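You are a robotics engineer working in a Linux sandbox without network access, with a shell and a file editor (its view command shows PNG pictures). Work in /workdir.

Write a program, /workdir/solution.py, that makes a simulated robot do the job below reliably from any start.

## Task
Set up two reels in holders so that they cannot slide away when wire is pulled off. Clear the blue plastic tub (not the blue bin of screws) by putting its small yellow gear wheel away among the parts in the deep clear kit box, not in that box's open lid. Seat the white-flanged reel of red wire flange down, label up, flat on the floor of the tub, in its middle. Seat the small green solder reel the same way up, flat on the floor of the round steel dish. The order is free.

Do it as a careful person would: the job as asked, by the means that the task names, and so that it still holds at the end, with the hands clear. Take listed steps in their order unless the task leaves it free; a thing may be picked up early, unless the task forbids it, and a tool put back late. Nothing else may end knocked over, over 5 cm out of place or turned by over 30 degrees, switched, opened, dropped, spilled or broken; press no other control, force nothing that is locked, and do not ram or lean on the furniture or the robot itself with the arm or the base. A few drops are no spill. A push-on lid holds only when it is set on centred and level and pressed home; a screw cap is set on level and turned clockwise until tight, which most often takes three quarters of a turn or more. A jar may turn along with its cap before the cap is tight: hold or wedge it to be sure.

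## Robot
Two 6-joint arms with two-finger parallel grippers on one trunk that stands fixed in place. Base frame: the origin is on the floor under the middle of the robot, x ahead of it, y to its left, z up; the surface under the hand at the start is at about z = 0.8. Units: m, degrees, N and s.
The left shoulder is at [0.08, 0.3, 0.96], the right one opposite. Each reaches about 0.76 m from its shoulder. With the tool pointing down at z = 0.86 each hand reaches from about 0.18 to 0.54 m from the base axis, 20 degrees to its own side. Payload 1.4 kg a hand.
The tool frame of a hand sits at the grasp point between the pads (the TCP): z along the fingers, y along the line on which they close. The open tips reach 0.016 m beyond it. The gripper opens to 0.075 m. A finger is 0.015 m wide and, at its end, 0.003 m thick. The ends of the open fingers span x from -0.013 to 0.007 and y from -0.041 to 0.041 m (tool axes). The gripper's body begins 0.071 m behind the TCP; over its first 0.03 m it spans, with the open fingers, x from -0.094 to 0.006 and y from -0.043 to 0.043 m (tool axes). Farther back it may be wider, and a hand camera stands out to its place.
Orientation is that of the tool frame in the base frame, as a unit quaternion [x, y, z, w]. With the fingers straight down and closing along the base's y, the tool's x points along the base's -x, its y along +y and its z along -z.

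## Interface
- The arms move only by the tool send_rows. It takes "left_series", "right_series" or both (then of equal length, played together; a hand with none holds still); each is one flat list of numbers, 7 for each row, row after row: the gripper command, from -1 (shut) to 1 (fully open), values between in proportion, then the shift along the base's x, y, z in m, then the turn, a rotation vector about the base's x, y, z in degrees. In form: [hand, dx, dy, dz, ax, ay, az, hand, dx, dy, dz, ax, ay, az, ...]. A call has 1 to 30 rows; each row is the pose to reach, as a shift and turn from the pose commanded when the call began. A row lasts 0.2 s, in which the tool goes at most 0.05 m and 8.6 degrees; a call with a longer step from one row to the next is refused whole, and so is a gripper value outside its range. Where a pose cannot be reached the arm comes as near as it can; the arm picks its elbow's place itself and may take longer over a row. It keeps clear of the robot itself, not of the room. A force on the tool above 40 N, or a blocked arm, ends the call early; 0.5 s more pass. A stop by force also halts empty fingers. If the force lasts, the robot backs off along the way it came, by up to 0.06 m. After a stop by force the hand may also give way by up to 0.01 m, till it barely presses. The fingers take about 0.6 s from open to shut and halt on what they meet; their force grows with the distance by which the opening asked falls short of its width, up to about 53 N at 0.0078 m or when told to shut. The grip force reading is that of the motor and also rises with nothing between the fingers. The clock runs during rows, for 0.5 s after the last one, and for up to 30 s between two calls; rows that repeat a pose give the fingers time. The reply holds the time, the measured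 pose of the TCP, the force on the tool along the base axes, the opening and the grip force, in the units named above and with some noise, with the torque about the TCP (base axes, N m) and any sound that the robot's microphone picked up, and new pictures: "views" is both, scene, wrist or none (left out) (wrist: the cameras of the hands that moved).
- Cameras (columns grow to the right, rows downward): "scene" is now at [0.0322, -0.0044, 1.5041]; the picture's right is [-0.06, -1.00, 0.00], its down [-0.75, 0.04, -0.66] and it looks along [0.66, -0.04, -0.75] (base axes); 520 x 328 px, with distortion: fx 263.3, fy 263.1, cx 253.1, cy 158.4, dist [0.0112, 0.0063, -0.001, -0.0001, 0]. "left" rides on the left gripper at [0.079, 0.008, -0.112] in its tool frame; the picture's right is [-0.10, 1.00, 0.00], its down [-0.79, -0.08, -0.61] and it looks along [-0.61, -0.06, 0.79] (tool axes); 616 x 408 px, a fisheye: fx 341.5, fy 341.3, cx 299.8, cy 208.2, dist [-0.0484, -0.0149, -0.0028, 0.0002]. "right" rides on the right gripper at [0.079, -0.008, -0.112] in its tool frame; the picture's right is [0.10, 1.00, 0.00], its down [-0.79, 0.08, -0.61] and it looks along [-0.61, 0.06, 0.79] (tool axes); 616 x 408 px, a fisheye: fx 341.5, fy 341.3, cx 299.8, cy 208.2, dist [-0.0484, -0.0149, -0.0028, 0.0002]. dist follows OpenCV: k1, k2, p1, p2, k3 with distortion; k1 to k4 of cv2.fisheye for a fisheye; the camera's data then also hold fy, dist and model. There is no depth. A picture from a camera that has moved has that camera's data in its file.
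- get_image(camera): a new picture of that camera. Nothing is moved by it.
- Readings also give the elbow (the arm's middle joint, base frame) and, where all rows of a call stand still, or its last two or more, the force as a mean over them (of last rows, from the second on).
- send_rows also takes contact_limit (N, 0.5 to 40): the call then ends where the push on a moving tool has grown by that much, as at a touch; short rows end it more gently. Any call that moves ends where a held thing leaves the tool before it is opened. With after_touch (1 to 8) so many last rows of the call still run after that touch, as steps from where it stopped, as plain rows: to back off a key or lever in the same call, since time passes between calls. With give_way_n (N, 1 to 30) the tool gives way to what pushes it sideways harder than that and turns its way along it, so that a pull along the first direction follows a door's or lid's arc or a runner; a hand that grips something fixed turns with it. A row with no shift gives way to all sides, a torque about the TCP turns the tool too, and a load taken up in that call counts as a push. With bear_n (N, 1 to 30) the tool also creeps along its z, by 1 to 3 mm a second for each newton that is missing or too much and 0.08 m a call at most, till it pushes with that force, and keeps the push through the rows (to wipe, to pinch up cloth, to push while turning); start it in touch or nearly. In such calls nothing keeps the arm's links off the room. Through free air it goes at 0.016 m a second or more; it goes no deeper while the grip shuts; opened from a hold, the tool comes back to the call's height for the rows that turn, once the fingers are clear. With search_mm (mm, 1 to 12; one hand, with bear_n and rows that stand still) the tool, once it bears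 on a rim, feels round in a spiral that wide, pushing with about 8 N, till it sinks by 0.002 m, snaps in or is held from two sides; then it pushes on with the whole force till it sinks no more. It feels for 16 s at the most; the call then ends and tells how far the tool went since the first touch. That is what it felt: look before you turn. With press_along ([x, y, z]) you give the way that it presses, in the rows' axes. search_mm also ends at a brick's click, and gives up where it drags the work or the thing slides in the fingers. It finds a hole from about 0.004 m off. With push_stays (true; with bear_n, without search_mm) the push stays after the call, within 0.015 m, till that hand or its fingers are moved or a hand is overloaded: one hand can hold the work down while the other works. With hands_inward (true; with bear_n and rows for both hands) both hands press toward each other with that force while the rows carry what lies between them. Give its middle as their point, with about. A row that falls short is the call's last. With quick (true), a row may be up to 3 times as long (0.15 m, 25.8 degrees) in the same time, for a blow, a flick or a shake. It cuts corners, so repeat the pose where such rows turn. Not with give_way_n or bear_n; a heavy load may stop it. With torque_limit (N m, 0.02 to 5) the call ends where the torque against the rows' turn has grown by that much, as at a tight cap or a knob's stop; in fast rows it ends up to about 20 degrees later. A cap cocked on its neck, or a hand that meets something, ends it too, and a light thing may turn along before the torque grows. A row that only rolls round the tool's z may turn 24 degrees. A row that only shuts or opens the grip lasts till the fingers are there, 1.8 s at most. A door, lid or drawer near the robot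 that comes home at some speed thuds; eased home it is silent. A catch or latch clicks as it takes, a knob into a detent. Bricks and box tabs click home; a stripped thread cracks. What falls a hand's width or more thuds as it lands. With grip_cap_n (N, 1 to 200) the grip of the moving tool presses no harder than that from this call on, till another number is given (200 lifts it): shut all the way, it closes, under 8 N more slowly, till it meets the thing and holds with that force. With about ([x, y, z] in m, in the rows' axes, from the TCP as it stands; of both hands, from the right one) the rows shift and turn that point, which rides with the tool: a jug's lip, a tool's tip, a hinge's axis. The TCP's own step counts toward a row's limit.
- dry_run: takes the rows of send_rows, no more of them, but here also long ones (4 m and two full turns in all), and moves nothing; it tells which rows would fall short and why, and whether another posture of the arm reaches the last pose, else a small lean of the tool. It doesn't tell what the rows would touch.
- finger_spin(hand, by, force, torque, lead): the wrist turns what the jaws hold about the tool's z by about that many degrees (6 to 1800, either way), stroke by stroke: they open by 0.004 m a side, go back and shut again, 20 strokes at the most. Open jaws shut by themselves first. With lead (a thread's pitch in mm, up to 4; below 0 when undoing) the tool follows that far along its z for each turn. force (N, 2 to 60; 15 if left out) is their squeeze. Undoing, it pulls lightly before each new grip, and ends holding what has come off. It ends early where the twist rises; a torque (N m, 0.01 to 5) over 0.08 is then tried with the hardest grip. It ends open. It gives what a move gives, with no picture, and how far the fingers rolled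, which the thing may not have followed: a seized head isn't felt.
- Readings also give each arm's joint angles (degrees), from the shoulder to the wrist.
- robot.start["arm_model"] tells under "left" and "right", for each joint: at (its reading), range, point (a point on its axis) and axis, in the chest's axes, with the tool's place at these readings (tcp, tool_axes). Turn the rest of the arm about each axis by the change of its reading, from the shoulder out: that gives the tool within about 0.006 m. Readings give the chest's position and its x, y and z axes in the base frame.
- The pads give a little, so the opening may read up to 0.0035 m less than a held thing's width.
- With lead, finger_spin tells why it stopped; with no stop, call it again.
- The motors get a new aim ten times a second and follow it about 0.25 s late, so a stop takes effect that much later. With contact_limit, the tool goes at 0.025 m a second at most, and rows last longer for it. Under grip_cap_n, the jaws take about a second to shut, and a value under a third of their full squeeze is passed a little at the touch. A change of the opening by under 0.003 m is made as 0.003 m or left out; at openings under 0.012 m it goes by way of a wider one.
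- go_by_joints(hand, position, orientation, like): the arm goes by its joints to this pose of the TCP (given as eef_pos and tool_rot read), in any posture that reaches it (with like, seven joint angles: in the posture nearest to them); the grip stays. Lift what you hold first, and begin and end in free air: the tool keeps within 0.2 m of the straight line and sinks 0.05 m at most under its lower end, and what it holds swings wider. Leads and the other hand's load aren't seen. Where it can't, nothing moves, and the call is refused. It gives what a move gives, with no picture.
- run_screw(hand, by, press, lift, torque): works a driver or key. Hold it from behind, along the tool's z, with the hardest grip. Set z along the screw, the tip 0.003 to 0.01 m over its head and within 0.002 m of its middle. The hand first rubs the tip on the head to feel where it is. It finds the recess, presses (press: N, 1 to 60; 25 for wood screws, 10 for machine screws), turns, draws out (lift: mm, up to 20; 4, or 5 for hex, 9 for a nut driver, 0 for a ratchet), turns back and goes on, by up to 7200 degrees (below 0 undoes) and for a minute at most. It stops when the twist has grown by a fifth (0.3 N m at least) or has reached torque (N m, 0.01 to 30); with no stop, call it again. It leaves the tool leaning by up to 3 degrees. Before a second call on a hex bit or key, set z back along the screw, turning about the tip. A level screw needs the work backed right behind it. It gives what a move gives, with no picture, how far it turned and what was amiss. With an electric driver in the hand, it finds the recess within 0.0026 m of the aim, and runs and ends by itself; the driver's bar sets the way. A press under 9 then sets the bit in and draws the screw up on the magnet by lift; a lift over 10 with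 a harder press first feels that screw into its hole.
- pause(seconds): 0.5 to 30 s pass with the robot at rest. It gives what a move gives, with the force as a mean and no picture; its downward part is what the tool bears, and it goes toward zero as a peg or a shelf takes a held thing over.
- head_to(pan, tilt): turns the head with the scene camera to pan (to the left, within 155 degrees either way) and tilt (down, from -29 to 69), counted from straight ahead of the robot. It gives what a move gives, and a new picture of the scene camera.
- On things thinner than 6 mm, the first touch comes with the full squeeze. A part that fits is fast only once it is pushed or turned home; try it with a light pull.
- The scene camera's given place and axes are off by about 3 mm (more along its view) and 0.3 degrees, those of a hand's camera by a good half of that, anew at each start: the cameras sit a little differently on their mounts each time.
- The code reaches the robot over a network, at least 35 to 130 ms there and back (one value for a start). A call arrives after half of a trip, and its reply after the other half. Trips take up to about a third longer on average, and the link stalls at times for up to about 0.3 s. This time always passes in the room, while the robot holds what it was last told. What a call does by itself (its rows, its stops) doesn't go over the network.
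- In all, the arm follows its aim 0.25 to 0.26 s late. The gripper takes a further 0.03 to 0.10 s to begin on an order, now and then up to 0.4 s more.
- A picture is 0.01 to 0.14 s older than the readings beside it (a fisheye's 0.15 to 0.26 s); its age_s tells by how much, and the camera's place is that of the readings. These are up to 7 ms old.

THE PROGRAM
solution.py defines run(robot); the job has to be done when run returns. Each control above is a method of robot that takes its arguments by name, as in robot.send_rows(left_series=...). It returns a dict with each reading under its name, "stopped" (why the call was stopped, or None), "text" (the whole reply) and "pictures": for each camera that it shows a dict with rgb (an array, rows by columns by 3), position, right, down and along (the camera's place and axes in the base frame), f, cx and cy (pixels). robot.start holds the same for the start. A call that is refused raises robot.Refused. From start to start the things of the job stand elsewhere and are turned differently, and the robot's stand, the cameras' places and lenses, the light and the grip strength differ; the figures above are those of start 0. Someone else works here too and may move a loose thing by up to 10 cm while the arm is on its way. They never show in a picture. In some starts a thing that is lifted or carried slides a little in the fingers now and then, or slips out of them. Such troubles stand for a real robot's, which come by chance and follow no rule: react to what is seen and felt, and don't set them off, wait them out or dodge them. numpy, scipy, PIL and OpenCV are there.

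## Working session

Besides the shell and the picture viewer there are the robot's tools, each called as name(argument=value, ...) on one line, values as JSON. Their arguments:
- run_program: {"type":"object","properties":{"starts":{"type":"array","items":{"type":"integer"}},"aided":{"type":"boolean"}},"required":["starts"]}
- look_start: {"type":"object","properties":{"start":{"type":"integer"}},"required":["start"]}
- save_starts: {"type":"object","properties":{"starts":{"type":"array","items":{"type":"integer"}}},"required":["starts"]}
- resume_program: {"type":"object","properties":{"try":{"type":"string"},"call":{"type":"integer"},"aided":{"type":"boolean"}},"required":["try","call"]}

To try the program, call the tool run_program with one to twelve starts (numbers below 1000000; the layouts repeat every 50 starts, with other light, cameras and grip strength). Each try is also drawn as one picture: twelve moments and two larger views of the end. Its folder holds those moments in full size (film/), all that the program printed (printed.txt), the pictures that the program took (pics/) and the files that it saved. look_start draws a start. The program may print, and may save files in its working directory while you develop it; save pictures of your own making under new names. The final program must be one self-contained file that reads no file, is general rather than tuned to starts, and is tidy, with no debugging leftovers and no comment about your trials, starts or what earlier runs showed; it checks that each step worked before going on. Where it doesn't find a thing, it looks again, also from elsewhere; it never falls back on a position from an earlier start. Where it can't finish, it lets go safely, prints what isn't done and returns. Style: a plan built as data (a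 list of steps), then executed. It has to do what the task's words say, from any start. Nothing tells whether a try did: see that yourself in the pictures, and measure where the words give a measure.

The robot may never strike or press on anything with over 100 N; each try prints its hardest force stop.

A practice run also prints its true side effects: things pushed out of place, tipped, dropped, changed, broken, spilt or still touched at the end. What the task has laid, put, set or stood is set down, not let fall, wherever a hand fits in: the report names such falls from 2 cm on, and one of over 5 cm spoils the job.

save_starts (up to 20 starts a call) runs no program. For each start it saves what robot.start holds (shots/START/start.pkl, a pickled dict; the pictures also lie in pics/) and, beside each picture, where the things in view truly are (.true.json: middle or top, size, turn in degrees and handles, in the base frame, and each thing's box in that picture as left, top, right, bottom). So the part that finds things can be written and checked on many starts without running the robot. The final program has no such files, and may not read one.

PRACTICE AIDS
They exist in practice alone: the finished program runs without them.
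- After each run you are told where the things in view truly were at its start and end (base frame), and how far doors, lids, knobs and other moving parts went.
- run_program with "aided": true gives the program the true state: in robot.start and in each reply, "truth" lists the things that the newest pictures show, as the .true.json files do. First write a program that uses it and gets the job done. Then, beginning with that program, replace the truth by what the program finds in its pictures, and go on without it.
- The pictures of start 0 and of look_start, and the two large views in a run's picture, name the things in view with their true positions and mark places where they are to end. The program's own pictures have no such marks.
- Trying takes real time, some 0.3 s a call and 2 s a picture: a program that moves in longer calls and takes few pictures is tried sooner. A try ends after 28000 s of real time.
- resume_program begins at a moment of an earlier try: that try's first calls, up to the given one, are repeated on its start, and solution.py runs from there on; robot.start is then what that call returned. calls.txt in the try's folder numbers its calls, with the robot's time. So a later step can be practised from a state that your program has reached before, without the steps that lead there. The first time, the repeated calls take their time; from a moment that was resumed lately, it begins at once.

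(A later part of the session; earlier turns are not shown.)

```bash
cd /workdir; wc -l sol/*.py; cat sol/1_shapes.py
```

```text
  205 sol/1_shapes.py
  431 sol/2_vision.py
  329 sol/3_arm.py
  549 sol/4_job.py
 1514 total
"""Clear the gear wheel out of the tub and seat two reels in their holders.

Things are found by fitting simple coloured shapes to the pictures: roughly
with the head camera, then exactly, relative to the fingers, with the camera
of the hand that works. The job itself is the list PLAN at the end.
"""
from contextlib import suppress
from copy import copy
from dataclasses import dataclass, field, replace

import cv2
import numpy as np
from scipy.spatial.transform import Rotation

TABLE = 0.8
UP = np.array([0.0, 0.0, 1.0])


# ------------------------------------------------------------------ geometry

def unit(v):
    v = np.asarray(v, float)
    return v / (np.linalg.norm(v, axis=-1, keepdims=True) + 1e-12)


def turn(vector):
    """Rotation matrix of a rotation vector in degrees."""
    return Rotation.from_rotvec(vector, degrees=True).as_matrix()


def turn_between(a, b):
    """Rotation vector (degrees) that takes orientation a to b."""
    return Rotation.from_matrix(b @ a.T).as_rotvec(degrees=True)


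def swing(a, b):
    """The least rotation that takes direction a to direction b."""
    axis = np.cross(a, b)
    return turn(unit(axis) * np.degrees(np.arctan2(np.linalg.norm(axis), np.dot(a, b))))


def leaning(heading, lean):
    """The direction that leans from straight up toward a heading."""
    return turn(UP * heading) @ turn([0, lean, 0]) @ UP


def apart(a, b):
    """Distance of two places, seen from above."""
    return float(np.hypot(a[0] - b[0], a[1] - b[1]))


def at_height(place, z):
    return np.array([place[0], place[1], z])


def ramp(x, zero, one):
    return np.clip((x - zero) / (one - zero), 0.0, 1.0)


def grid(*ranges):
    return [values.ravel() for values in np.meshgrid(*ranges)]


def cylinder(radius, *heights, count=40):
    a = np.linspace(0, 2 * np.pi, count, endpoint=False)
    return np.vstack([np.c_[radius * np.cos(a), radius * np.sin(a), np.full(count, z)] for z in heights])


def block(length, width, *heights, corner=0.0005, at=(0.0, 0.0), yaw=0.0, pitch=0.0):
    """Corners of a block with rounded upright edges."""
    a = np.radians([quarter + k for quarter in (0, 90, 180, 270) for k in (1, 30, 60, 89)])
    way = np.c_[np.cos(a), np.sin(a)]
    outline = np.sign(way) * [length / 2 - corner, width / 2 - corner] + corner * way
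    middle = np.mean(heights)
    points = np.vstack([np.c_[outline, np.full(16, z - middle)] for z in heights])
    return points @ (turn(UP * yaw) @ turn([pitch, 0, 0])).T + [at[0], at[1], middle]


def cord(radius, *places):
    """The straight pieces of a cord that runs through some places."""
    ball = radius * np.vstack([np.eye(3), -np.eye(3)])
    return [np.vstack([ball + a, ball + b]) for a, b in zip(places, places[1:])]


# -------------------------------------------------------------------- things

@dataclass(frozen=True, eq=False)
class Kind:
    """The shape of a thing, with its foot at the origin."""
    name: str
    size: tuple             # length, width, height
    parts: tuple            # what is seen of it: convex parts as (colour, points)
    marks: tuple = ()       # colours to know it by; the first is searched for
    solids: tuple = ()      # what a hand may hit: convex plateaus, the later on or within the earlier
    period: float = 0.0     # turn after which it looks the same; 0 for a round thing
    sure: float = 0.4       # least score at which it counts as seen


@dataclass
class Thing:
    """A thing of some kind at some place."""
    kind: Kind
    foot: np.ndarray
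    axes: np.ndarray = field(default_factory=lambda: np.eye(3))
    score: float = 0.0      # how well its colours were seen
    support: float = 0.0    # how well its borders were

    def world(self, points):
        return np.asarray(points) @ self.axes.T + self.foot

    def local(self, points):
        return (np.asarray(points) - self.foot) @ self.axes

    @property
    def up(self):
        return self.axes[:, 2]

    @property
    def top(self):
        return self.world([0, 0, self.kind.size[2]])

    @property
    def middle(self):
        return self.world([0, 0, self.kind.size[2] / 2])

    @property
    def lean(self):
        return float(np.degrees(np.arccos(np.clip(self.up[2], -1, 1))))

    def flipped(self):
        """The same reel with its other flange as the top."""
        return replace(self, foot=self.top, axes=self.axes * [1, -1, -1])

    def covers(self, place, margin=0.0):
        """Whether a place lies within the thing's outline, seen from above."""
        x, y, _ = abs(self.local(place))
        length, width, _ = np.divide(self.kind.size, 2) + margin
        return bool(x < length and y < width if self.kind.period else np.hypot(x, y) < length)


def resting_height(kind, up):
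    """How high above its lowest point a round thing has its middle, for a direction of its axis."""
    return abs(up[..., 2]) * kind.size[2] / 2 + np.linalg.norm(up[..., :2], axis=-1) * kind.size[0] / 2


def reel(name, radius, height, thick, wound, flange, wire, marks):
    parts = (("hole", cylinder(0.0057, -0.0002)),
             (flange, cylinder(radius, 0, thick)),
             (wire, cylinder(wound, thick, height - thick)),
             (flange, cylinder(radius, height - thick, height)),
             ("hole", cylinder(0.0057, height + 0.0002)))
    return Kind(name, (2 * radius, 2 * radius, height), parts, marks, (cylinder(radius, 0, height),))


TUB_FLOOR, DISH_FLOOR, BOX_FLOOR = 0.004, 0.014, 0.038
WIRE = reel("wire reel", 0.035, 0.045, 0.0028, 0.0292, "plain", "red", ("red", "hole"))
SOLDER = reel("solder reel", 0.026, 0.0264, 0.0017, 0.0219, "green", "steel", ("green", "hole"))
GEAR = Kind("gear wheel", (0.026, 0.026, 0.006), (("yellow", cylinder(0.0127, 0.0055, 0.006)),), ("yellow",),
            (cylinder(0.013, 0, 0.01),))
TUB = Kind("tub", (0.084, 0.1, 0.036),
           (("blue", np.vstack([block(0.0804, 0.0964, 0, corner=0.0065), block(0.084, 0.1, 0.034, 0.036, corner=0.0065)])),
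            ("inside", block(0.0762, 0.0922, 0.0361, corner=0.005))),
           ("blue",), (block(0.084, 0.1, 0.036, corner=0.0065), block(0.077, 0.093, TUB_FLOOR, corner=0.004)), period=180)
DISH = Kind("dish", (0.129, 0.129, 0.03), (), solids=(cylinder(0.065, 0.03), cylinder(0.055, DISH_FLOOR)))
DISH_RINGS = ((0.0635, 0.03), (0.0545, 0.013))      # radius and height of its rim and of its floor's edge
SERVO_LEAD = cord(0.0014, (-0.081, -0.0414, 0.0594), (-0.07, -0.0493, 0.0576), (-0.0646, -0.0655, 0.058),
                  (-0.0535, -0.0726, 0.0588), (-0.0365, -0.0794, 0.0607), (-0.015, -0.0848, 0.0652),
                  (0.0022, -0.0798, 0.0684), (0.018, -0.068, 0.0698))
BOX_PARTS = (("sky", block(0.041, 0.043, 0.052, at=(0.018, 0.031), yaw=13, pitch=16)),          # keypad
             ("pink", block(0.042, 0.013, 0.044, at=(0.027, 0.001), yaw=13, pitch=16)),
             ("navy", block(0.023, 0.012, 0.038, 0.058, at=(0.001, -0.058), yaw=16)),           # servo
             ("red", block(0.026, 0.015, 0.038, 0.054, at=(-0.024, 0.043), yaw=10)),            # buzzer
             ("dark", block(0.016, 0.019, 0.038, 0.055, at=(-0.0105, 0.004), yaw=13)),          # relay
             ("dark", block(0.004, 0.035, 0.038, 0.064, at=(-0.069, 0.018))),                   # joystick
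             ("dark", block(0.02, 0.021, 0.043, 0.061, at=(-0.056, 0.016), corner=0.004)),
             ("dark", block(0.014, 0.008, 0.0555, 0.0585, at=(-0.0894, -0.0403), yaw=10)),      # plug
             ("green", block(0.002, 0.0345, 0.038, 0.062, at=(-0.062, 0.072))),                 # circuit board
             *(("orange", piece) for piece in SERVO_LEAD))
BOX = Kind("kit box", (0.177, 0.218, 0.055), BOX_PARTS, ("sky", "navy", "red", "dark", "green", "orange"),
           (block(0.03, 0.13, 0.056, at=(-0.1, 0)), block(0.177, 0.218, 0.055), block(0.162, 0.204, BOX_FLOOR),
            block(0.17, 0.218, 0.055, at=(0.175, 0)), block(0.032, 0.014, 0.067, at=(0.001, -0.058), yaw=16),
            *(points for _, points in BOX_PARTS)),
           period=360, sure=0.3)
SUPPLY = Kind("power supply", (0.131, 0.171, 0.129),
              (("plain", block(0.1, 0.171, 0, 0.129)), ("dark", block(0.001, 0.171, 0.002, 0.129, at=(-0.0505, 0)))),
              ("dark",), (block(0.14, 0.175, 0.129, at=(-0.002, 0)),), period=360, sure=0.55)
BARE = Kind("bare bench", (0.1, 0.1, 0.0), ())
FIXTURES, REELS, LOOSE = (SUPPLY, BOX, TUB, DISH), (WIRE, SOLDER), (WIRE, SOLDER, GEAR)
FLOORS = {TUB: TUB_FLOOR, DISH: DISH_FLOOR, BOX: BOX_FLOOR}


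def finger_tips(gap):
    """The ends of both fingers, in the tool's axes."""
    tip = np.array([[0.0055, 0, 0.016], [-0.005, 0, 0.016], [0.0055, 0.003, 0.016], [-0.005, 0.003, 0.016],
                    [-0.018, 0, -0.001], [0.006, 0, -0.001], [0.006, 0.008, -0.001]]) + [0, gap / 2 + 0.0003, 0]
    return Kind("fingers", (0.02, gap, 0.016), (("dark", tip), ("dark", tip * [1, -1, 1])), ("dark",))


def hand_parts(gap):
    """Convex parts that together cover what a hand's camera sees of the hand."""
    tip = finger_tips(gap).parts[0][1]
    root = np.array([[x, gap / 2 + y, -0.055] for x in (-0.075, 0.006) for y in (0, 0.034)])
    finger = np.vstack([tip[4:], root])
    body = block(0.1, 0.15, -0.1, -0.052, at=(-0.044, 0))
    return [tip, finger, tip * [1, -1, 1], finger * [1, -1, 1], body]
```

```bash
cd /workdir; cat sol/2_vision.py
```

```text
# -------------------------------------------------------------------- vision

# How much of a colour a pixel has (for edges), and whether it is of that colour (for areas).
TONES = {
    "red": lambda r, g, b: r - (g + b) / 2,
    "pink": lambda r, g, b: r - (g + b) / 2,
    "orange": lambda r, g, b: r - b,
    "green": lambda r, g, b: 2.5 * (g - (r + b) / 2) - (r + g + b) / 20,
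    "blue": lambda r, g, b: b - r,
    "sky": lambda r, g, b: (g + b) / 2 - r,
    "navy": lambda r, g, b: b - (r + g) / 2,
    "yellow": lambda r, g, b: (r + g) / 2 - b,
    "dark": lambda r, g, b: -(r + g + b) / 6,
    "hole": lambda r, g, b: -(r + g + b) / 6,
}
COLOURS = {
    "red": lambda r, g, b, v: ramp((r - np.maximum(g, b) - abs(g - b)) / v, 0.15, 0.45),
    "orange": lambda r, g, b, v: ramp(np.minimum(r - g, 1.5 * (g - b)) / v, 0.08, 0.25),
    "green": lambda r, g, b, v: ramp((g - np.maximum(r, b)) / v, 0.03, 0.12),
    "blue": lambda r, g, b, v: ramp(np.minimum(b - r, 3 * (g - r)) / v, 0.1, 0.25) * ramp((b - g) / v, 0.55, 0.4),
    "sky": lambda r, g, b, v: ramp(np.minimum(g - r, 2 * (b - g)), 0.1, 0.2),
    "navy": lambda r, g, b, v: ramp((b - np.maximum(r, g)) / v, 0.15, 0.4),
    "yellow": lambda r, g, b, v: ramp((np.minimum(r, g) - b - abs(r - g)) / v, 0.08, 0.25),
    "dark": lambda r, g, b, v: ramp(v, 0.6, 0.4),
}
FAR_TO_NEAR = (16, 12, 8, 4, 2, 2)      # how many pixels away edges are looked for, round by round


class View:
    """A picture, balanced so that the table is white, and the camera that took it."""

    def __init__(self, picture):
        u, _, vt = np.linalg.svd(np.array([picture["right"], picture["down"], picture["along"]], float).T)
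        self.axes = u @ vt
        self.eye = np.asarray(picture["position"], float)
        self.focal = picture["f"]
        self.lens = np.array([[picture["f"], 0, picture["cx"]],
                              [0, picture.get("fy", picture["f"]), picture["cy"]], [0, 0, 1.0]])
        self.dist = np.asarray(picture.get("dist", np.zeros(5)), float)
        self.fisheye = picture.get("model") == "fisheye"
        rgb = cv2.GaussianBlur(picture["rgb"].astype(np.float32), (0, 0), 0.9 if self.fisheye else 0.5)
        some = rgb[::4, ::4].reshape(-1, 3)
        light = some.mean(axis=1)
        low, high = np.percentile(light, [60, 92])
        self.rgb = rgb / np.median(some[(light >= low) & (light <= high)], axis=0)
        self.grey = self.rgb.mean(axis=2)
        self.open = np.zeros(self.grey.shape, np.float32)
        self.open[2:-2, 2:-2] = 1
        if self.fisheye:
            rows, columns = np.indices(self.grey.shape)
            self.open[np.hypot(columns - picture["cx"], rows - picture["cy"]) > 0.92 * self.focal] = 0
        self.layers = {}

    def project(self, points):
        x, y, z = ((np.reshape(points, (-1, 3)) - self.eye) @ self.axes).T
        k = self.dist
        if self.fisheye:
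            r = np.hypot(x, y) + 1e-12
            angle = np.minimum(np.arctan2(r, z), 1.45)
            scale = angle * np.polyval([k[3], k[2], k[1], k[0], 1], angle ** 2) / r
            x, y = x * scale, y * scale
        else:
            x, y = x / np.maximum(z, 0.01), y / np.maximum(z, 0.01)
            r2 = np.minimum(x * x + y * y, 3.0)
            scale = np.polyval([k[4], k[1], k[0], 1], r2)
            x, y = (x * scale + 2 * k[2] * x * y + k[3] * (r2 + 2 * x * x),
                    y * scale + 2 * k[3] * x * y + k[2] * (r2 + 2 * y * y))
        return np.c_[x, y] * np.diag(self.lens)[:2] + self.lens[:2, 2]

    def rays(self, pixels):
        undistort = cv2.fisheye.undistortPoints if self.fisheye else cv2.undistortPoints
        flat = undistort(np.reshape(pixels, (-1, 1, 2)).astype(float), self.lens, self.dist)[:, 0]
        return unit(np.c_[flat, np.ones(len(flat))]) @ self.axes.T

    def on_level(self, ray, z):
        """Where a ray meets the level z."""
        return self.eye + ray * (z - self.eye[2]) / min(ray[2], -0.05)

    def tone(self, colour):
        if colour not in TONES:
            return np.zeros_like(self.grey)
        if ("tone", colour) not in self.layers:
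            self.layers["tone", colour] = TONES[colour](*cv2.split(self.rgb))
        return self.layers["tone", colour]

    def share(self, colour):
        if colour not in self.layers:
            self.layers[colour] = COLOURS[colour](*cv2.split(self.rgb), self.grey + 0.08).astype(np.float32)
        return self.layers[colour]

    def hide(self, parts, margin=4):
        """Leave out of all fits what these convex parts cover."""
        for points in parts:
            points = np.vstack([points, (points + np.roll(points, 1, axis=0)) / 2])
            outline = cv2.convexHull(np.clip(self.project(points), -2000, 2000).astype(np.int32))
            cv2.fillConvexPoly(self.open, outline, 0)
            cv2.polylines(self.open, [outline], True, 0, max(1, 2 * margin))

    def without(self, parts, margin=1):
        """The same view with some parts hidden."""
        view = copy(self)
        view.open = self.open.copy()
        view.hide(parts, margin if self.fisheye else 0)
        return view

    def into(self, tub):
        """The same view with the near walls of a holder hidden, if that is the tub."""
        if not tub or tub.kind is not TUB:
            return self
        corners = np.multiply(tub.kind.size, [[0.5, 0.5, 1], [-0.5, 0.5, 1], [-0.5, -0.5, 1], [0.5, -0.5, 1]])
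        rims = [np.array(ends) for ends in zip(corners, np.roll(corners, 1, axis=0))]
        return self.without([tub.world(np.vstack([rim, rim * [0.92, 0.93, 1], rim * [1, 1, 0]])) for rim in rims
                             if (tub.local(self.eye) - rim.mean(axis=0))[:2] @ rim.mean(axis=0)[:2] > 0])


def sample(layer, pixels):
    """Values of a picture layer at an array of pixel places."""
    pixels = np.asarray(pixels, np.float32)
    grid = pixels if pixels.ndim == 3 else pixels[None]
    return cv2.remap(layer, grid, None, cv2.INTER_LINEAR).reshape(pixels.shape[:-1])


class Outline:
    """How a thing would look from a camera: the outlines of its parts, the farthest first."""

    def __init__(self, view, thing):
        self.view = view
        self.axes = swing(UP, unit(thing.middle - view.eye))
        self.parts = []
        placed = [(colour, thing.world(points)) for colour, points in thing.kind.parts]
        for colour, points in sorted(placed, key=lambda p: -np.linalg.norm(p[1].mean(axis=0) - view.eye)):
            flat = self.flatten(points)
            order = cv2.convexHull((flat * 1000).astype(np.float32), returnPoints=False)[:, 0]
            self.parts.append((colour, points[order], flat[order]))

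    def flatten(self, points):
        seen = (points - self.view.eye) @ self.axes
        return seen[:, :2] / np.maximum(seen[:, 2:], 0.005)

    def raise_(self, flat):
        return self.view.eye + np.c_[flat, np.ones(len(flat))] @ self.axes.T

    def owner(self, flat):
        """Number of the part that shows at each place, or -1."""
        owner = np.full(len(flat), -1)
        for number, (_, _, corners) in enumerate(self.parts):
            side = np.roll(corners, -1, axis=0) - corners
            outward = np.c_[side[:, 1], -side[:, 0]]
            owner[(flat @ outward.T <= (corners * outward).sum(axis=1)).all(axis=1)] = number
        return owner

    def colour_of(self, owner):
        return np.array([part[0] for part in self.parts] + ["table"])[owner]

    def patch(self, colour, count=18):
        """Rays on and around the parts of a colour: points, pixels, the colour due at each."""
        corners = np.vstack([part[2] for part in self.parts if part[0] == colour][-1 if colour == "hole" else 0:])
        low, high = corners.min(axis=0), corners.max(axis=0)
        margin = 0.15 * (high - low) + 1.5 / self.view.focal
        flat = np.stack(np.meshgrid(*np.linspace(low - margin, high + margin, count).T), axis=-1).reshape(-1, 2)
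        points = self.raise_(flat)
        return points, self.view.project(points), self.colour_of(self.owner(flat))

    def borders(self):
        """Points on the borders that show, their outward normals in the picture, the colours on both sides."""
        pixel = 1 / self.view.focal
        for number, (colour, points, flat) in enumerate(self.parts):
            side = np.roll(flat, -1, axis=0) - flat
            run = np.r_[0, np.cumsum(np.linalg.norm(side, axis=1) + 1e-9)]
            count = int(np.clip(run[-1] / pixel / 2, 12, 110))
            along = (np.arange(count) + 0.5) * run[-1] / count
            k = np.searchsorted(run, along) - 1
            share = ((along - run[k]) / (run[k + 1] - run[k]))[:, None]
            places = points[k] + share * (np.roll(points, -1, axis=0)[k] - points[k])
            here, outward = self.flatten(places), unit(np.c_[side[k, 1], -side[k, 0]])
            beyond = self.owner(here + outward * pixel)
            shows = (self.owner(here - outward * pixel * 0.3) == number) & (beyond < number)
            ahead = self.view.project(self.raise_(here + unit(side[k]) * pixel)) - self.view.project(places)
            normals = unit(np.c_[ahead[:, 1], -ahead[:, 0]])
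            others = self.colour_of(beyond)
            for other in sorted(set(others[shows])):
                chosen = shows & (others == other)
                yield places[chosen], normals[chosen], colour, other


def likeness(view, thing):
    """How well the picture shows the thing's colours where they are due, from 0 to 1."""
    outline, scores = Outline(view, thing), []
    for colour in thing.kind.marks:
        _, pixels, due = outline.patch(colour)
        free = sample(view.open, pixels) > 0.99
        on, off = free & (due == colour), free & (due != colour) & (due != "inside")
        if on.sum() < max(3, 0.25 * (due == colour).sum()) or not off.any():
            if not scores and not thing.kind.period:
                return 0.0
        elif colour != "hole":
            has = sample(view.share(colour), pixels)
            scores.append(max(0.0, has[on].mean() - has[off].mean()))
        elif thing.lean < 45 and thing.up @ unit(view.eye - thing.top) > 0.2:    # else the bore is lit or unseen
            grey = sample(view.grey, pixels)
            scores.append(ramp(grey[on].mean() / (grey[off].mean() + 0.01), 1.0, 0.55))
    scores = sorted(scores or [0.0])[-3:]
    return float((np.mean(scores) + 2 * scores[0]) / 3)


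def find_edges(view, thing, reach):
    """Match border points of a thing to edges within reach (pixels): points, normals, edges, weights."""
    steps = np.arange(-reach - 1, reach + 1.01, 0.5)
    found = []
    for points, normals, inner, outer in Outline(view, thing).borders():
        coloured = inner in TONES or outer in TONES
        if (inner == outer and coloured) or (not coloured and reach > 2):
            continue
        pixels = view.project(points)
        lines = pixels[:, None] + steps[:, None] * normals[:, None]
        if inner == "hole":
            outer = "table"
        values = sample(view.tone(inner), lines) - sample(view.tone(outer), lines) if coloured \
            else sample(view.grey, lines)
        fall = (values[:, :-2] - values[:, 2:]) * (sample(view.open, lines)[:, 1:-1] > 0.99)
        fall = fall if coloured else abs(fall) / 2
        best = (fall * (1 - 0.4 * (steps[1:-1] / reach) ** 2))[:, 1:-1].argmax(axis=1) + 1
        before, peak, after = (fall[np.arange(len(best)), best + k] for k in (-1, 0, 1))
        offset = np.clip(0.5 * (before - after) / np.minimum(before - 2 * peak + after, -1e-6), -1, 1)
        weight = ramp(peak, 0.008, 0.04) * (peak >= np.maximum(before, after) - 0.002) * (before != 0) * (after != 0)
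        keep = sample(view.open, pixels) > 0.99
        edges = pixels + (steps[best + 1] + 0.5 * offset)[:, None] * normals
        found.append((points[keep], normals[keep], edges[keep], weight[keep]))
    return [np.concatenate(column) for column in zip(*found)] if found else [np.zeros(0)] * 4


def edge_support(view, thing):
    """The share of a thing's borders that lie on edges of the picture."""
    points, normals, edges, weights = find_edges(view, thing, 2)
    if not len(weights):
        return 0.0
    return float(np.mean(weights * np.exp(-0.5 * ((view.project(points) - edges) * normals).sum(axis=1) ** 2)))


def fit(view, start, reaches, lean=0.0, rise=0.0, slide=0.05, spin=20.0):
    """Move a thing till its borders lie on the picture's edges.

    lean and spin (degrees), rise and slide (m) tell how far it may be from where it starts.
    """
    doubt = np.maximum([slide, slide, rise, lean, lean, spin if start.kind.period else 0], 1e-6)
    pivot, change, thing = start.top, np.zeros(6), start

    def moved(by):
        rotation = turn(start.axes @ (by[3:] * doubt[3:]))
        return replace(start, foot=pivot + rotation @ (start.foot - pivot) + by[:3] * doubt[:3],
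                       axes=rotation @ start.axes)

    for reach in reaches:
        points, normals, edges, weights = find_edges(view, thing, reach)
        if weights.sum() < 5:
            break
        local = thing.local(points)

        def misses(by):
            return ((view.project(moved(by).world(local)) - edges) * normals).sum(axis=1)

        slopes = np.array([(misses(change + 0.001 * e) - misses(change)) / 0.001 for e in np.eye(6)]).T
        for spread in (reach / 2, reach / 3, reach / 4):
            miss = misses(change)
            trust = weights / (1 + (miss / max(spread, 0.5)) ** 2) / max(1.5, reach) ** 2
            change = change - np.linalg.solve(slopes.T @ (slopes * trust[:, None]) + np.eye(6),
                                              slopes.T @ (trust * miss) + change)
        thing = moved(change)
    return replace(thing, score=likeness(view, thing), support=edge_support(view, thing))


def blobs(view, colour, least):
    """Mean rays and solid angles of the patches of a colour."""
    mask = ((view.share(colour) > 0.5) & (view.open > 0)).astype(np.uint8)
    mask = cv2.morphologyEx(mask, cv2.MORPH_CLOSE, np.ones((3, 3), np.uint8))
    _, _, stats, centres = cv2.connectedComponentsWithStats(mask)
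    return [(view.rays(centre)[0], area) for centre, area in zip(centres[1:], stats[1:, cv2.CC_STAT_AREA])
            if area >= least]


def on_bench(place):
    return 0.15 < place[0] < 0.95 and abs(place[1]) < 0.7


def put_on_blob(view, thing, ray, area):
    """Shift a thing sideways till its first mark lies on a blob; None if the sizes don't agree."""
    colour = thing.kind.marks[0]
    z = np.mean([thing.world(points)[:, 2].mean() for name, points in thing.kind.parts if name == colour])
    goal = view.on_level(ray, z)
    if not on_bench(goal):
        return None
    behind = 0.03 * unit(at_height(ray, 0))     # the mark lies on the side that faces the camera
    thing = replace(thing, foot=thing.foot + at_height(goal - thing.middle, 0) + behind)
    for least_open in (0, 0.5, 0.5):
        points, pixels, due = Outline(view, thing).patch(colour)
        on = ((due == colour) | (due == "inside")) & (sample(view.open, pixels) >= least_open)
        if not on.any():
            return None
        thing = replace(thing, foot=thing.foot + goal - view.on_level(unit(points[on].mean(axis=0) - view.eye), z))
    due_area = on.mean() * cv2.contourArea(cv2.convexHull(pixels.astype(np.float32)))
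    return thing if 0.2 < area / (due_area + 1) < 2.5 else None


def ring_votes(view, x, y, z, radius):
    """How well the picture, seen from above, shows a grey ring at the level z around each place of a grid."""
    pixels = view.project(np.stack([x, y, np.full(x.shape, z)], axis=-1)).reshape(*x.shape, 2)
    grey = cv2.GaussianBlur(sample(view.grey, pixels), (0, 0), 0.8)
    usable = sample(view.open * (1 - view.share("navy")), pixels)
    slope = cv2.Sobel(grey, -1, 1, 0) + 1j * cv2.Sobel(grey, -1, 0, 1)
    ways = cv2.erode(usable, np.ones((5, 5))) * slope ** 2 / (abs(slope) ** 2 + 0.15 ** 2)
    near = np.arange(-40, 41) * (x[0, 1] - x[0, 0])
    place = near[None] + 1j * near[:, None] + 1e-9
    ring = np.exp(-0.5 * ((abs(place) - radius) / 0.002) ** 2)
    ring = ring / ring.sum() * (place / abs(place)) ** 2
    return sum(cv2.filter2D(part(ways).astype(np.float32), -1, part(ring), borderType=cv2.BORDER_CONSTANT)
               for part in (np.real, np.imag))


def find_dish(view, around, span):
    """The dish where the picture best shows its rings, or None; from afar only its rim can be told."""
    offsets = np.arange(-span - 0.065, span + 0.065, 0.002)
    x, y = np.meshgrid(around[0] + offsets, around[1] + offsets)
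    rings, levels = (DISH_RINGS, TABLE + np.linspace(-0.01, 0.01, 7)) if view.fisheye else (DISH_RINGS[:1], [TABLE])
    votes = np.array([np.min([ring_votes(view, x, y, level + height, radius - 0.001) for radius, height in rings], axis=0)
                      for level in levels])
    k, row, column = np.unravel_index(votes.argmax(), votes.shape)
    if votes.max() < (0.2 if view.fisheye else 0.58):
        return None
    return Thing(DISH, np.array([x[row, column], y[row, column], levels[k]]), score=float(votes.max()))


def guesses_of(view, kind, z, around, span):
    """Rough places for an upright thing with its foot at the level z, within a span around a place."""
    guesses = []
    for ray, area in blobs(view, kind.marks[0], 60 if view.fisheye else 8):
        turned = [put_on_blob(view, Thing(kind, UP * z, turn(UP * yaw)), ray, area)
                  for yaw in np.arange(0, kind.period or 1, 15)]
        turned = [replace(thing, score=likeness(view, thing)) for thing in turned
                  if thing and apart(thing.foot, around) < span]
        guesses += sorted(turned, key=lambda thing: -thing.score)[:1]
    return sorted(guesses, key=lambda thing: -thing.score)[:4]


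def slid_onto(view, thing):
    """A thing shifted across the picture to where its first mark meets it best."""
    colour, centre = thing.kind.marks[0], view.project(thing.middle)[0]
    parts = [(name, view.project(points) - centre) for name, points, _ in Outline(view, thing).parts]
    half = int(min(1.2 * max(abs(pixels).max() for _, pixels in parts), 150))
    stencil = np.zeros((2 * half + 1, 2 * half + 1), np.float32)
    for name, pixels in parts:
        cv2.fillConvexPoly(stencil, np.int32((pixels + half) * 16), float(name == colour), shift=4)
    window = cv2.getRectSubPix(view.tone(colour), (4 * half + 1, 4 * half + 1), tuple(centre))
    _, match, _, corner = cv2.minMaxLoc(cv2.matchTemplate(window, stencil, cv2.TM_CCOEFF_NORMED))
    middle = view.on_level(view.rays(centre + corner - half)[0], thing.middle[2])
    return replace(thing, foot=thing.foot + middle - thing.middle, score=match)


def fallen_guesses(view, kind, z, around, span):
    """Rough poses for a reel that leans or lies on its side at the level z, within a span around a place."""
    ups = [leaning(heading, lean) for lean, headings in ((22, 8), (45, 12), (68, 16), (90, 24))
           for heading in np.arange(0, 180 if lean == 90 else 360, 360 / headings)]
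    guesses = []
    for ray, _ in sorted(blobs(view, kind.marks[0], 100), key=lambda blob: -blob[1])[:4]:
        if apart(view.on_level(ray, z + kind.size[2] / 2), around) < span:
            posed = [Thing(kind, view.on_level(ray, z + resting_height(kind, up)) - up * kind.size[2] / 2, swing(UP, up))
                     for up in ups]
            posed = [slid_onto(view, slid_onto(view, thing)) for thing in posed]
            guesses += sorted(posed, key=lambda thing: -thing.score)[:8]
    return guesses


def label_shows(view, reel):
    """Whether a reel's top flange has a label: a patch on the green one, print on the white one."""
    length, _, height = reel.kind.size
    face = view.project(reel.world(np.vstack([cylinder(radius, height, count=90)
                                              for radius in np.arange(0.01, length / 2 - 0.004, 0.001)])))
    free = sample(view.open, face) > 0.99
    if reel.kind is SOLDER:
        return np.mean(free & (sample(view.share("green"), face) < 0.3)) > 0.1
    strokes = cv2.morphologyEx(view.grey, cv2.MORPH_BLACKHAT, np.ones((9, 9))) / (view.grey + 0.01)
    return np.mean(free & (sample(strokes, face) > 0.035)) > 0.035


def refine(view, start, doubt=1.0):
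    """Fit a thing to a view: upright to the head camera's, in any attitude to a hand camera's."""
    if view.fisheye:
        return fit(view, start, FAR_TO_NEAR, lean=4 * doubt, rise=0.006 * doubt)
    return fit(view, start, (4, 3, 2))


def matches(view, kind, z, around, span, last):
    """What may be a thing that rests on the level z, within a span around a place or where it last was."""
    known = [last] if last else []
    found = [refine(view, start) for start in guesses_of(view, kind, z, around, span) + known]
    if kind not in REELS or not view.fisheye:
        return found
    if not any(thing.support > 0.45 and thing.score > kind.sure for thing in found):
        found += [refine(view, start, 2.5) for start in fallen_guesses(view, kind, z, around, span) + known]
    return [thing for thing in found if thing.support > 0.35]


def best_of(things):
    """The best of the matches that are good enough, or None."""
    return max((thing for thing in things if thing.score >= thing.kind.sure),
               key=lambda thing: thing.score * (thing.support + 0.05), default=None)


def hidden(view, thing):
    """Whether most of a thing's top is out of sight."""
    rim = thing.world(cylinder(thing.kind.size[0] / 2, thing.kind.size[2]))
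    return sample(view.open, view.project(rim)).mean() < 0.6


def shiftings(view, thing, by):
    """A thing shifted to all sides in the picture."""
    return [replace(thing, foot=thing.foot + view.axes @ [x, y, 0]) for x in (-by, 0, by) for y in (-by, 0, by) if x or y]


def leanings(thing, angle):
    """A thing leant about its top to all sides."""
    rotations = [turn(angle * np.array([np.cos(a), np.sin(a), 0])) for a in np.arange(6) * np.pi / 3]
    return [replace(thing, foot=thing.top + r @ (thing.foot - thing.top), axes=r @ thing.axes) for r in rotations]


def litter(view, places):
    """How surely something other than the bare table shows at places."""
    vivid = (view.rgb.max(axis=2) - view.rgb.min(axis=2)) / (view.grey + 0.08)
    other = np.maximum(ramp(vivid, 0.15, 0.3), ramp(view.grey, 0.6, 0.45)) * view.open
    return sample(other.astype(np.float32), view.project(places).reshape(*places.shape[:2], 2))
```

```bash
cd /workdir; cat sol/3_arm.py
```

```text
# ---------------------------------------------------------------------- arms

OPEN = 0.075        # widest opening of a gripper
TIPS = np.array([0.0, 0.0, 0.017])
HUB = (0, 0, 0.01)
LOW_THINGS = 0.032  # height allowed for whatever else lies on the bench
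STICTION = 0.032    # most that a command may run ahead of the tool before the joints give
BEARING = {"bear_n": 2, "press_along": [0, 0, -1]}


class Stuck(Exception):
    """A step can't go on the way it was begun."""


class Moved(Stuck):
    """A thing is no longer where the hand was going."""


def tool_axes(heading, tilt, roll=0.0):
    """Tool axes with the fingers tilted from straight down toward a heading; takes arrays too."""
    angles = np.stack(np.broadcast_arrays(heading, 180 - np.asarray(tilt, float), roll), axis=-1)
    return Rotation.from_euler("ZYZ", angles, degrees=True).as_matrix()


def hand_points(gap):
    """Points on the fingers, body and camera of a hand, in the tool's axes."""
    sections = ((0.016, -0.005, 0.003), (0.008, -0.012, 0.005), (0, -0.018, 0.008), (-0.01, -0.028, 0.012),
                (-0.022, -0.04, 0.018), (-0.036, -0.055, 0.025), (-0.055, -0.075, 0.033))
    fingers = [(x, side * (gap / 2 + y), z) for z, back, thick in sections for x in (back, back / 2, 0.006)
               for y in (0, thick) for side in (-1, 1)]
    body = [(x, y, z) for x in (-0.094, -0.044, 0.006) for y in (-0.055, 0, 0.055) for z in (-0.07, -0.1, -0.16)]
    camera = [(x, y, z) for x in (0.03, 0.05, 0.072, 0.099) for y in (-0.022, 0, 0.022) for z in (-0.107, -0.135)]
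    return np.array(fingers + body + camera)


BACK = np.c_[tuple(grid([-0.118, -0.1], np.linspace(-0.055, 0.055, 6), [-0.07, -0.09]))]     # of the gripper's body


class Terrain:
    """A map of how high the known things stand, and of where unknown ones lie."""
    STEP, CORNER, SHAPE = 0.002, np.array([0.0, -0.7]), (700, 500)

    def __init__(self, things, clutter=None):
        self.heights, self.grown = np.full(self.SHAPE, TABLE, np.float32), {}
        self.clutter = np.zeros(self.SHAPE, np.float32) if clutter is None else clutter
        for thing in things:
            own = np.zeros_like(self.heights)
            for points in thing.kind.solids:
                points = thing.world(points)
                outline = cv2.convexHull(np.int32((points[:, :2] - self.CORNER) / self.STEP * 16))
                cv2.fillConvexPoly(own, outline, float(points[:, 2].max()), shift=4)
            self.heights = np.maximum(self.heights, own)

    @classmethod
    def clutter_in(cls, view):
        rows, columns = np.indices(cls.SHAPE) * cls.STEP
        places = np.stack([columns + cls.CORNER[0], rows + cls.CORNER[1], np.full(cls.SHAPE, TABLE + 0.012)], axis=-1)
        return cv2.blur(cv2.dilate(litter(view, places), np.ones((5, 5))), (7, 7))

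    @classmethod
    def cells(cls, points):
        cells = np.rint((points[..., :2] - cls.CORNER) / cls.STEP).astype(int)
        return np.clip(cells[..., 1], 0, cls.SHAPE[0] - 1), np.clip(cells[..., 0], 0, cls.SHAPE[1] - 1)

    def room(self, points, margin):
        """How high points are above all that stands within a margin around them."""
        if margin not in self.grown:
            size = 2 * round(margin / self.STEP) + 1
            self.grown[margin] = cv2.dilate(self.heights, cv2.getStructuringElement(cv2.MORPH_ELLIPSE, (size, size)))
        return points[..., 2] - self.grown[margin][self.cells(points)]

    def bareness(self, points):
        """How far points are from all things, seen from above."""
        bare = (self.heights < TABLE + 0.001) & (self.clutter < 0.2)
        return cv2.distanceTransform(bare.astype(np.uint8), cv2.DIST_L2, 3)[self.cells(points)] * self.STEP

    def risk(self, points):
        """How likely points are to be inside an unknown thing."""
        return self.clutter[self.cells(points)] * ramp(points[..., 2] - TABLE, LOW_THINGS + 0.005, 0.015)


class Arm:
    """What an arm can reach, from the robot's own model of it."""

    def __init__(self, model, chest):
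        base, shoulder, _, elbow, wrist, hinge, roller = np.array(model["point"]) + chest
        tcp, axes = np.array(model["tcp"]) + chest, np.array(model["tool_axes"]).T
        self.base = at_height(base, shoulder[2])
        self.ahead = apart(base, shoulder)
        self.upper, self.fore = np.linalg.norm(elbow - shoulder), np.linalg.norm(wrist - elbow)
        self.most_nod = model["range"][4][1] - model["at"][4] + np.degrees(np.arccos(unit(wrist - elbow) @ axes[:, 2]))
        self.hinge = np.array([(roller - tcp) @ axes[:, 0], 0, (hinge - tcp) @ axes[:, 2]])
        self.drop = np.linalg.norm(tcp + axes @ self.hinge - wrist)

    def heading(self, place):
        return float(np.degrees(np.arctan2(place[1] - self.base[1], place[0] - self.base[0])))

    def posture(self, place, axes):
        """For tool poses: the length that the arm has to spare, and its wrist's nod, side bend and roll in degrees."""
        def dip(way):
            return np.arctan2(-way[..., 2], (way * out).sum(axis=-1))

        hinge = place + axes @ self.hinge - self.base
        out = unit(hinge * [1, 1, 0])
        side, along = np.cross(UP, out), axes[..., 2]
        bend = (along * side).sum(axis=-1)
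        wrist = hinge - self.drop * unit(along - bend[..., None] * side) - self.ahead * out
        span = np.linalg.norm(wrist, axis=-1)
        fold = np.arccos(np.clip((self.fore ** 2 + span ** 2 - self.upper ** 2) / (2 * self.fore * span), -1, 1))
        roll = np.arctan2((axes[..., 0] * side).sum(axis=-1), (axes[..., 1] * side).sum(axis=-1))
        return self.upper + self.fore - span, *np.degrees([dip(along) - dip(wrist) - fold, np.arcsin(bend), roll])

    def strain(self, place, axes):
        """A cost for tool poses: under 1 where they are easy, over 10 where they are out of reach."""
        spare, nod, bend, roll = self.posture(place, axes)
        return (ramp(spare, 0.04, 0.012) + 3 * ramp(spare, 0.018, 0.008) + np.maximum(0, 0.008 - spare) * 3000
                + (bend / 40) ** 2 + 0.5 * (roll / 90) ** 2 + np.maximum(0, abs(roll) - 100)
                + np.maximum(0, abs(bend) - 65) + 2 * np.maximum(0, nod - self.most_nod + 8))


class Hand:
    """One arm with its gripper and camera. Poses are the readings, corrected by what the camera has seen."""

    def __init__(self, robot, side):
        self.robot, self.side, self.reading = robot, side, robot.start
        self.arm = Arm(robot.start["arm_model"][side], np.array(robot.start["chest position"]))
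        self.skew = np.eye(3)   # true tool axes in those that are read
        self.offsets = []       # where the camera has seen the fingers, from where they are due
        self.opening = OPEN
        self.load = None        # the held thing, in the tool's axes
        self.parked = False
        view = View(robot.start["pictures"][side])
        self.calibrate(view)
        self.camera = self.mount(view)

    @property
    def place(self):
        return np.array(self.reading[self.side + "_eef_pos"])

    @property
    def read_axes(self):
        return Rotation.from_quat(self.reading[self.side + "_tool_rot"]).as_matrix()

    @property
    def axes(self):
        return self.read_axes @ self.skew

    @property
    def gap(self):
        return self.reading[self.side + "_finger_gap"]

    @property
    def eye(self):
        return self.place + self.axes @ self.camera[0]

    @property
    def held(self):
        return replace(self.load, foot=self.place + self.axes @ self.load.foot, axes=self.axes @ self.load.axes)

    def hold(self, thing):
        self.load = replace(thing, foot=(thing.foot - self.place) @ self.axes, axes=self.axes.T @ thing.axes)

    def send(self, poses, **options):
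        """Play rows of (shift, turn). True if they ran to their end."""
        grip = float(np.clip(2 * self.opening / OPEN - 1, -1, 1))
        rows = [float(value) for shift, rotation in poses for value in (grip, *shift, *rotation)]
        self.reading = self.robot.send_rows(**{self.side + "_series": rows}, **options)
        self.parked = False
        if self.load and self.gap < 0.6 * self.load.kind.size[0]:
            name, self.load = self.load.kind.name, None
            raise Stuck(f"the {name} slipped out of the fingers")
        return not self.reading["stopped"]

    def rest(self, rows=1, **options):
        self.send([(np.zeros(3), np.zeros(3))] * rows, **options)

    def set_opening(self, opening):
        self.opening = opening
        self.rest(3)

    def way_round(self, place, axes):
        """The turn to a pose: the short way, unless that would take the wrist past the end of its roll."""
        short = turn_between(self.axes, axes)
        if np.linalg.norm(short) < 100:
            return short
        return min((short, short - 360 * unit(short)),
                   key=lambda way: abs(self.arm.posture((self.place + place) / 2, turn(way / 2) @ self.axes)[3]))

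    def move(self, *places, axes, pace):
        """Go smoothly through the places, turning to the axes on the way to the first. True if nothing stopped it."""
        points = np.array([self.place, *places]) - self.place
        rotation = self.way_round(places[0], axes)
        counts = np.ceil(np.linalg.norm(np.diff(points, axis=0), axis=1) / pace).astype(int) + 1
        counts[0] = max(counts[0], np.ceil(np.linalg.norm(rotation) / 5))
        poses = [(points[leg] + (points[leg + 1] - points[leg]) * share, rotation * min(leg + share, 1))
                 for leg, count in enumerate(counts) for share in np.sin(np.arange(1, count + 1) / count * np.pi / 2) ** 2]
        while poses:
            (shift, turned), now, poses = poses[:30][-1], poses[:30], poses[30:]
            if not self.send(now):
                return False
            poses = [(s - shift, turn_between(turn(turned), turn(t))) for s, t in poses]
        return True

    def creep(self, place, axes, bearing=False):
        """Keep to a straight line by short steps, each making up for the last. False where the tool is held back.

        The joints stick for a while when they turn back, so a stall counts as a touch only once the tool was under way.
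        """
        start, way, length = self.place, unit(place - self.place), np.linalg.norm(place - self.place)
        upward = way[2] > 0.7
        stride, owed, allowed = 0.006, 0.0, STICTION * (2 if upward else 1)
        while (gone := (self.place - start) @ way) < length - 0.0015:
            step = min(stride, length - gone + 0.004 * upward)
            shift = (way * step + 0.6 * (start + way * gone - self.place)) * [1, 1, not bearing]
            rotation = 0.7 * turn_between(self.axes, axes)
            self.send([(shift, rotation / max(1, np.linalg.norm(rotation) / 4))], **(BEARING if bearing else {}))
            made = (self.place - start) @ way - gone
            stride, owed = (0.01, 0.0) if made > 0.7 * step else (0.006, owed + step - made)
            allowed = allowed if owed or upward else 0.014
            if owed > allowed:
                self.send([(-0.008 * way, np.zeros(3))])
                return False
        return True

    def strain(self, place, axes):
        return self.arm.strain(place, axes @ self.skew.T)

    def within_reach(self, place, axes):
        """The place, drawn back toward the robot as far as is needed to reach it."""
        for _ in range(4):
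            short = max(0.0, 0.01 - self.arm.posture(place, axes @ self.skew.T)[0])
            place = place - short * unit((place - self.arm.base) * [1, 1, 0])
        return place

    def settle(self, place, axes, within):
        """Line up with a pose nearby, then sink to it, till it is met within so much ahead, aside and up."""
        place, aside, owed = self.within_reach(place, axes), unit(axes[:, 1] * [1, 1, 0]), np.zeros(3)
        for _ in range(7):
            miss = abs(np.array([np.cross(aside, UP), aside, UP]) @ (place - self.place))
            askew = np.linalg.norm(turn_between(self.axes, axes))
            if (miss < within).all() and askew < 1.2:
                return
            if self.place[2] > place[2] + within[2] and apart(place, self.place) < 0.005 and askew < 4:
                arrived = self.creep(place, axes)
            else:
                goal = at_height(place, max(place[2], self.place[2]))
                arrived = self.move(goal, axes=axes, pace=0.012)
                owed += goal - self.place
            if not arrived or np.linalg.norm(owed) > 1.5 * STICTION:
                self.move(self.place - owed / 2, axes=axes, pace=0.012)
                raise Stuck(f"the {self.side} hand met something")

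    def touch_down(self, most):
        """Sink by that much at most, till the hand or its load rests lightly on something."""
        self.rest(int(np.clip(4 + most / 0.0015, 4, 30)), **BEARING)

    def rise(self, z):
        """Go straight up to a height, or a little above it."""
        if z > self.place[2]:
            self.creep(self.within_reach(at_height(self.place, z), self.axes), self.axes)

    def travel(self, place, axes, terrain):
        """Go to a pose over the top of all that stands between."""
        place, start = self.within_reach(place, axes), self.place
        points = hand_points(self.gap)
        if self.load:
            points = np.vstack([points, self.load.world(self.load.kind.solids[0])])
        rotation, shares = self.way_round(place, axes), np.linspace(0, 1, 30)
        swept = np.array([start + (place - start) * s + points @ (turn(rotation * s) @ self.axes).T for s in shares])
        room = np.minimum(terrain.room(swept, 0.016), swept[..., 2] - TABLE - LOW_THINGS).min(axis=1)
        needed = start[2] + (place[2] - start[2]) * shares + (0.011 if self.load else 0.025) - room
        for lift in np.arange(0, 0.2, 0.003):
            first, last = (max(z, min(start[2], place[2]) + lift) for z in (start[2], place[2]))
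            if (first + (last - first) * shares >= needed).all():
                break
        if (start[2] - needed).min() < 0.02:
            self.rise(max(first, start[2] + 0.003))
        over = self.within_reach(at_height(place, last), axes)
        arrived = self.move(over, place, axes=axes, pace=0.022 if self.load else 0.03)
        if not arrived or np.linalg.norm(place - self.place) > STICTION:
            raise Stuck(f"the {self.side} hand met something on its way")

    def park(self, terrain):
        """Take the hand aside, where it is clear of the work and out of the head camera's way."""
        if not self.parked:
            outward = np.sign(self.arm.base[1])
            self.travel(self.arm.base + [0.2, 0.12 * outward, 0.06], tool_axes(20 * outward, 10), terrain)
            self.parked = True

    def hull(self):
        """Points around the hand and its wrist."""
        return self.place + np.vstack([hand_points(self.gap), block(0.1, 0.1, -0.26, at=(-0.044, 0))]) @ self.axes.T

    def calibrate(self, view):
        """Note where the camera sees the empty fingers."""
        tips = fit(view, Thing(finger_tips(self.gap), self.place, self.read_axes), (8, 5, 3, 2, 2), rise=0.002, slide=0.003)
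        if tips.score > 0.4:
            self.offsets.append((tips.foot - self.place) @ self.read_axes)

    def mount(self, view):
        """The camera's place and axes in the tool's."""
        offset = np.median(self.offsets, axis=0) if self.offsets else 0
        return (view.eye - self.place) @ self.read_axes - offset, self.read_axes.T @ view.axes

    def look(self):
        """A view from the hand's camera, with the hand itself left out."""
        self.rest(1)
        view = View(self.robot.get_image(camera=self.side)["pictures"][self.side])
        if not self.load and self.gap > 0.03 and len(self.offsets) < 9:
            self.calibrate(view)
        self.camera = self.mount(view)
        self.align(view).hide([self.place + points @ self.axes.T for points in hand_parts(self.gap)])
        return view

    def align(self, view):
        """Put the newest view where the hand's camera is now thought to be."""
        view.eye, view.axes = self.eye, self.axes @ self.camera[1]
        return view

    def level_by(self, thing):
        """Correct the tool's axes by a thing that stands upright; gives the thing as corrected."""
        righting = swing(thing.up, UP)
        skew = self.read_axes.T @ righting @ self.axes
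        if np.linalg.norm(turn_between(np.eye(3), skew)) > 9:
            return thing
        self.skew = skew
        return replace(thing, foot=self.place + righting @ (thing.foot - self.place), axes=righting @ thing.axes)
```

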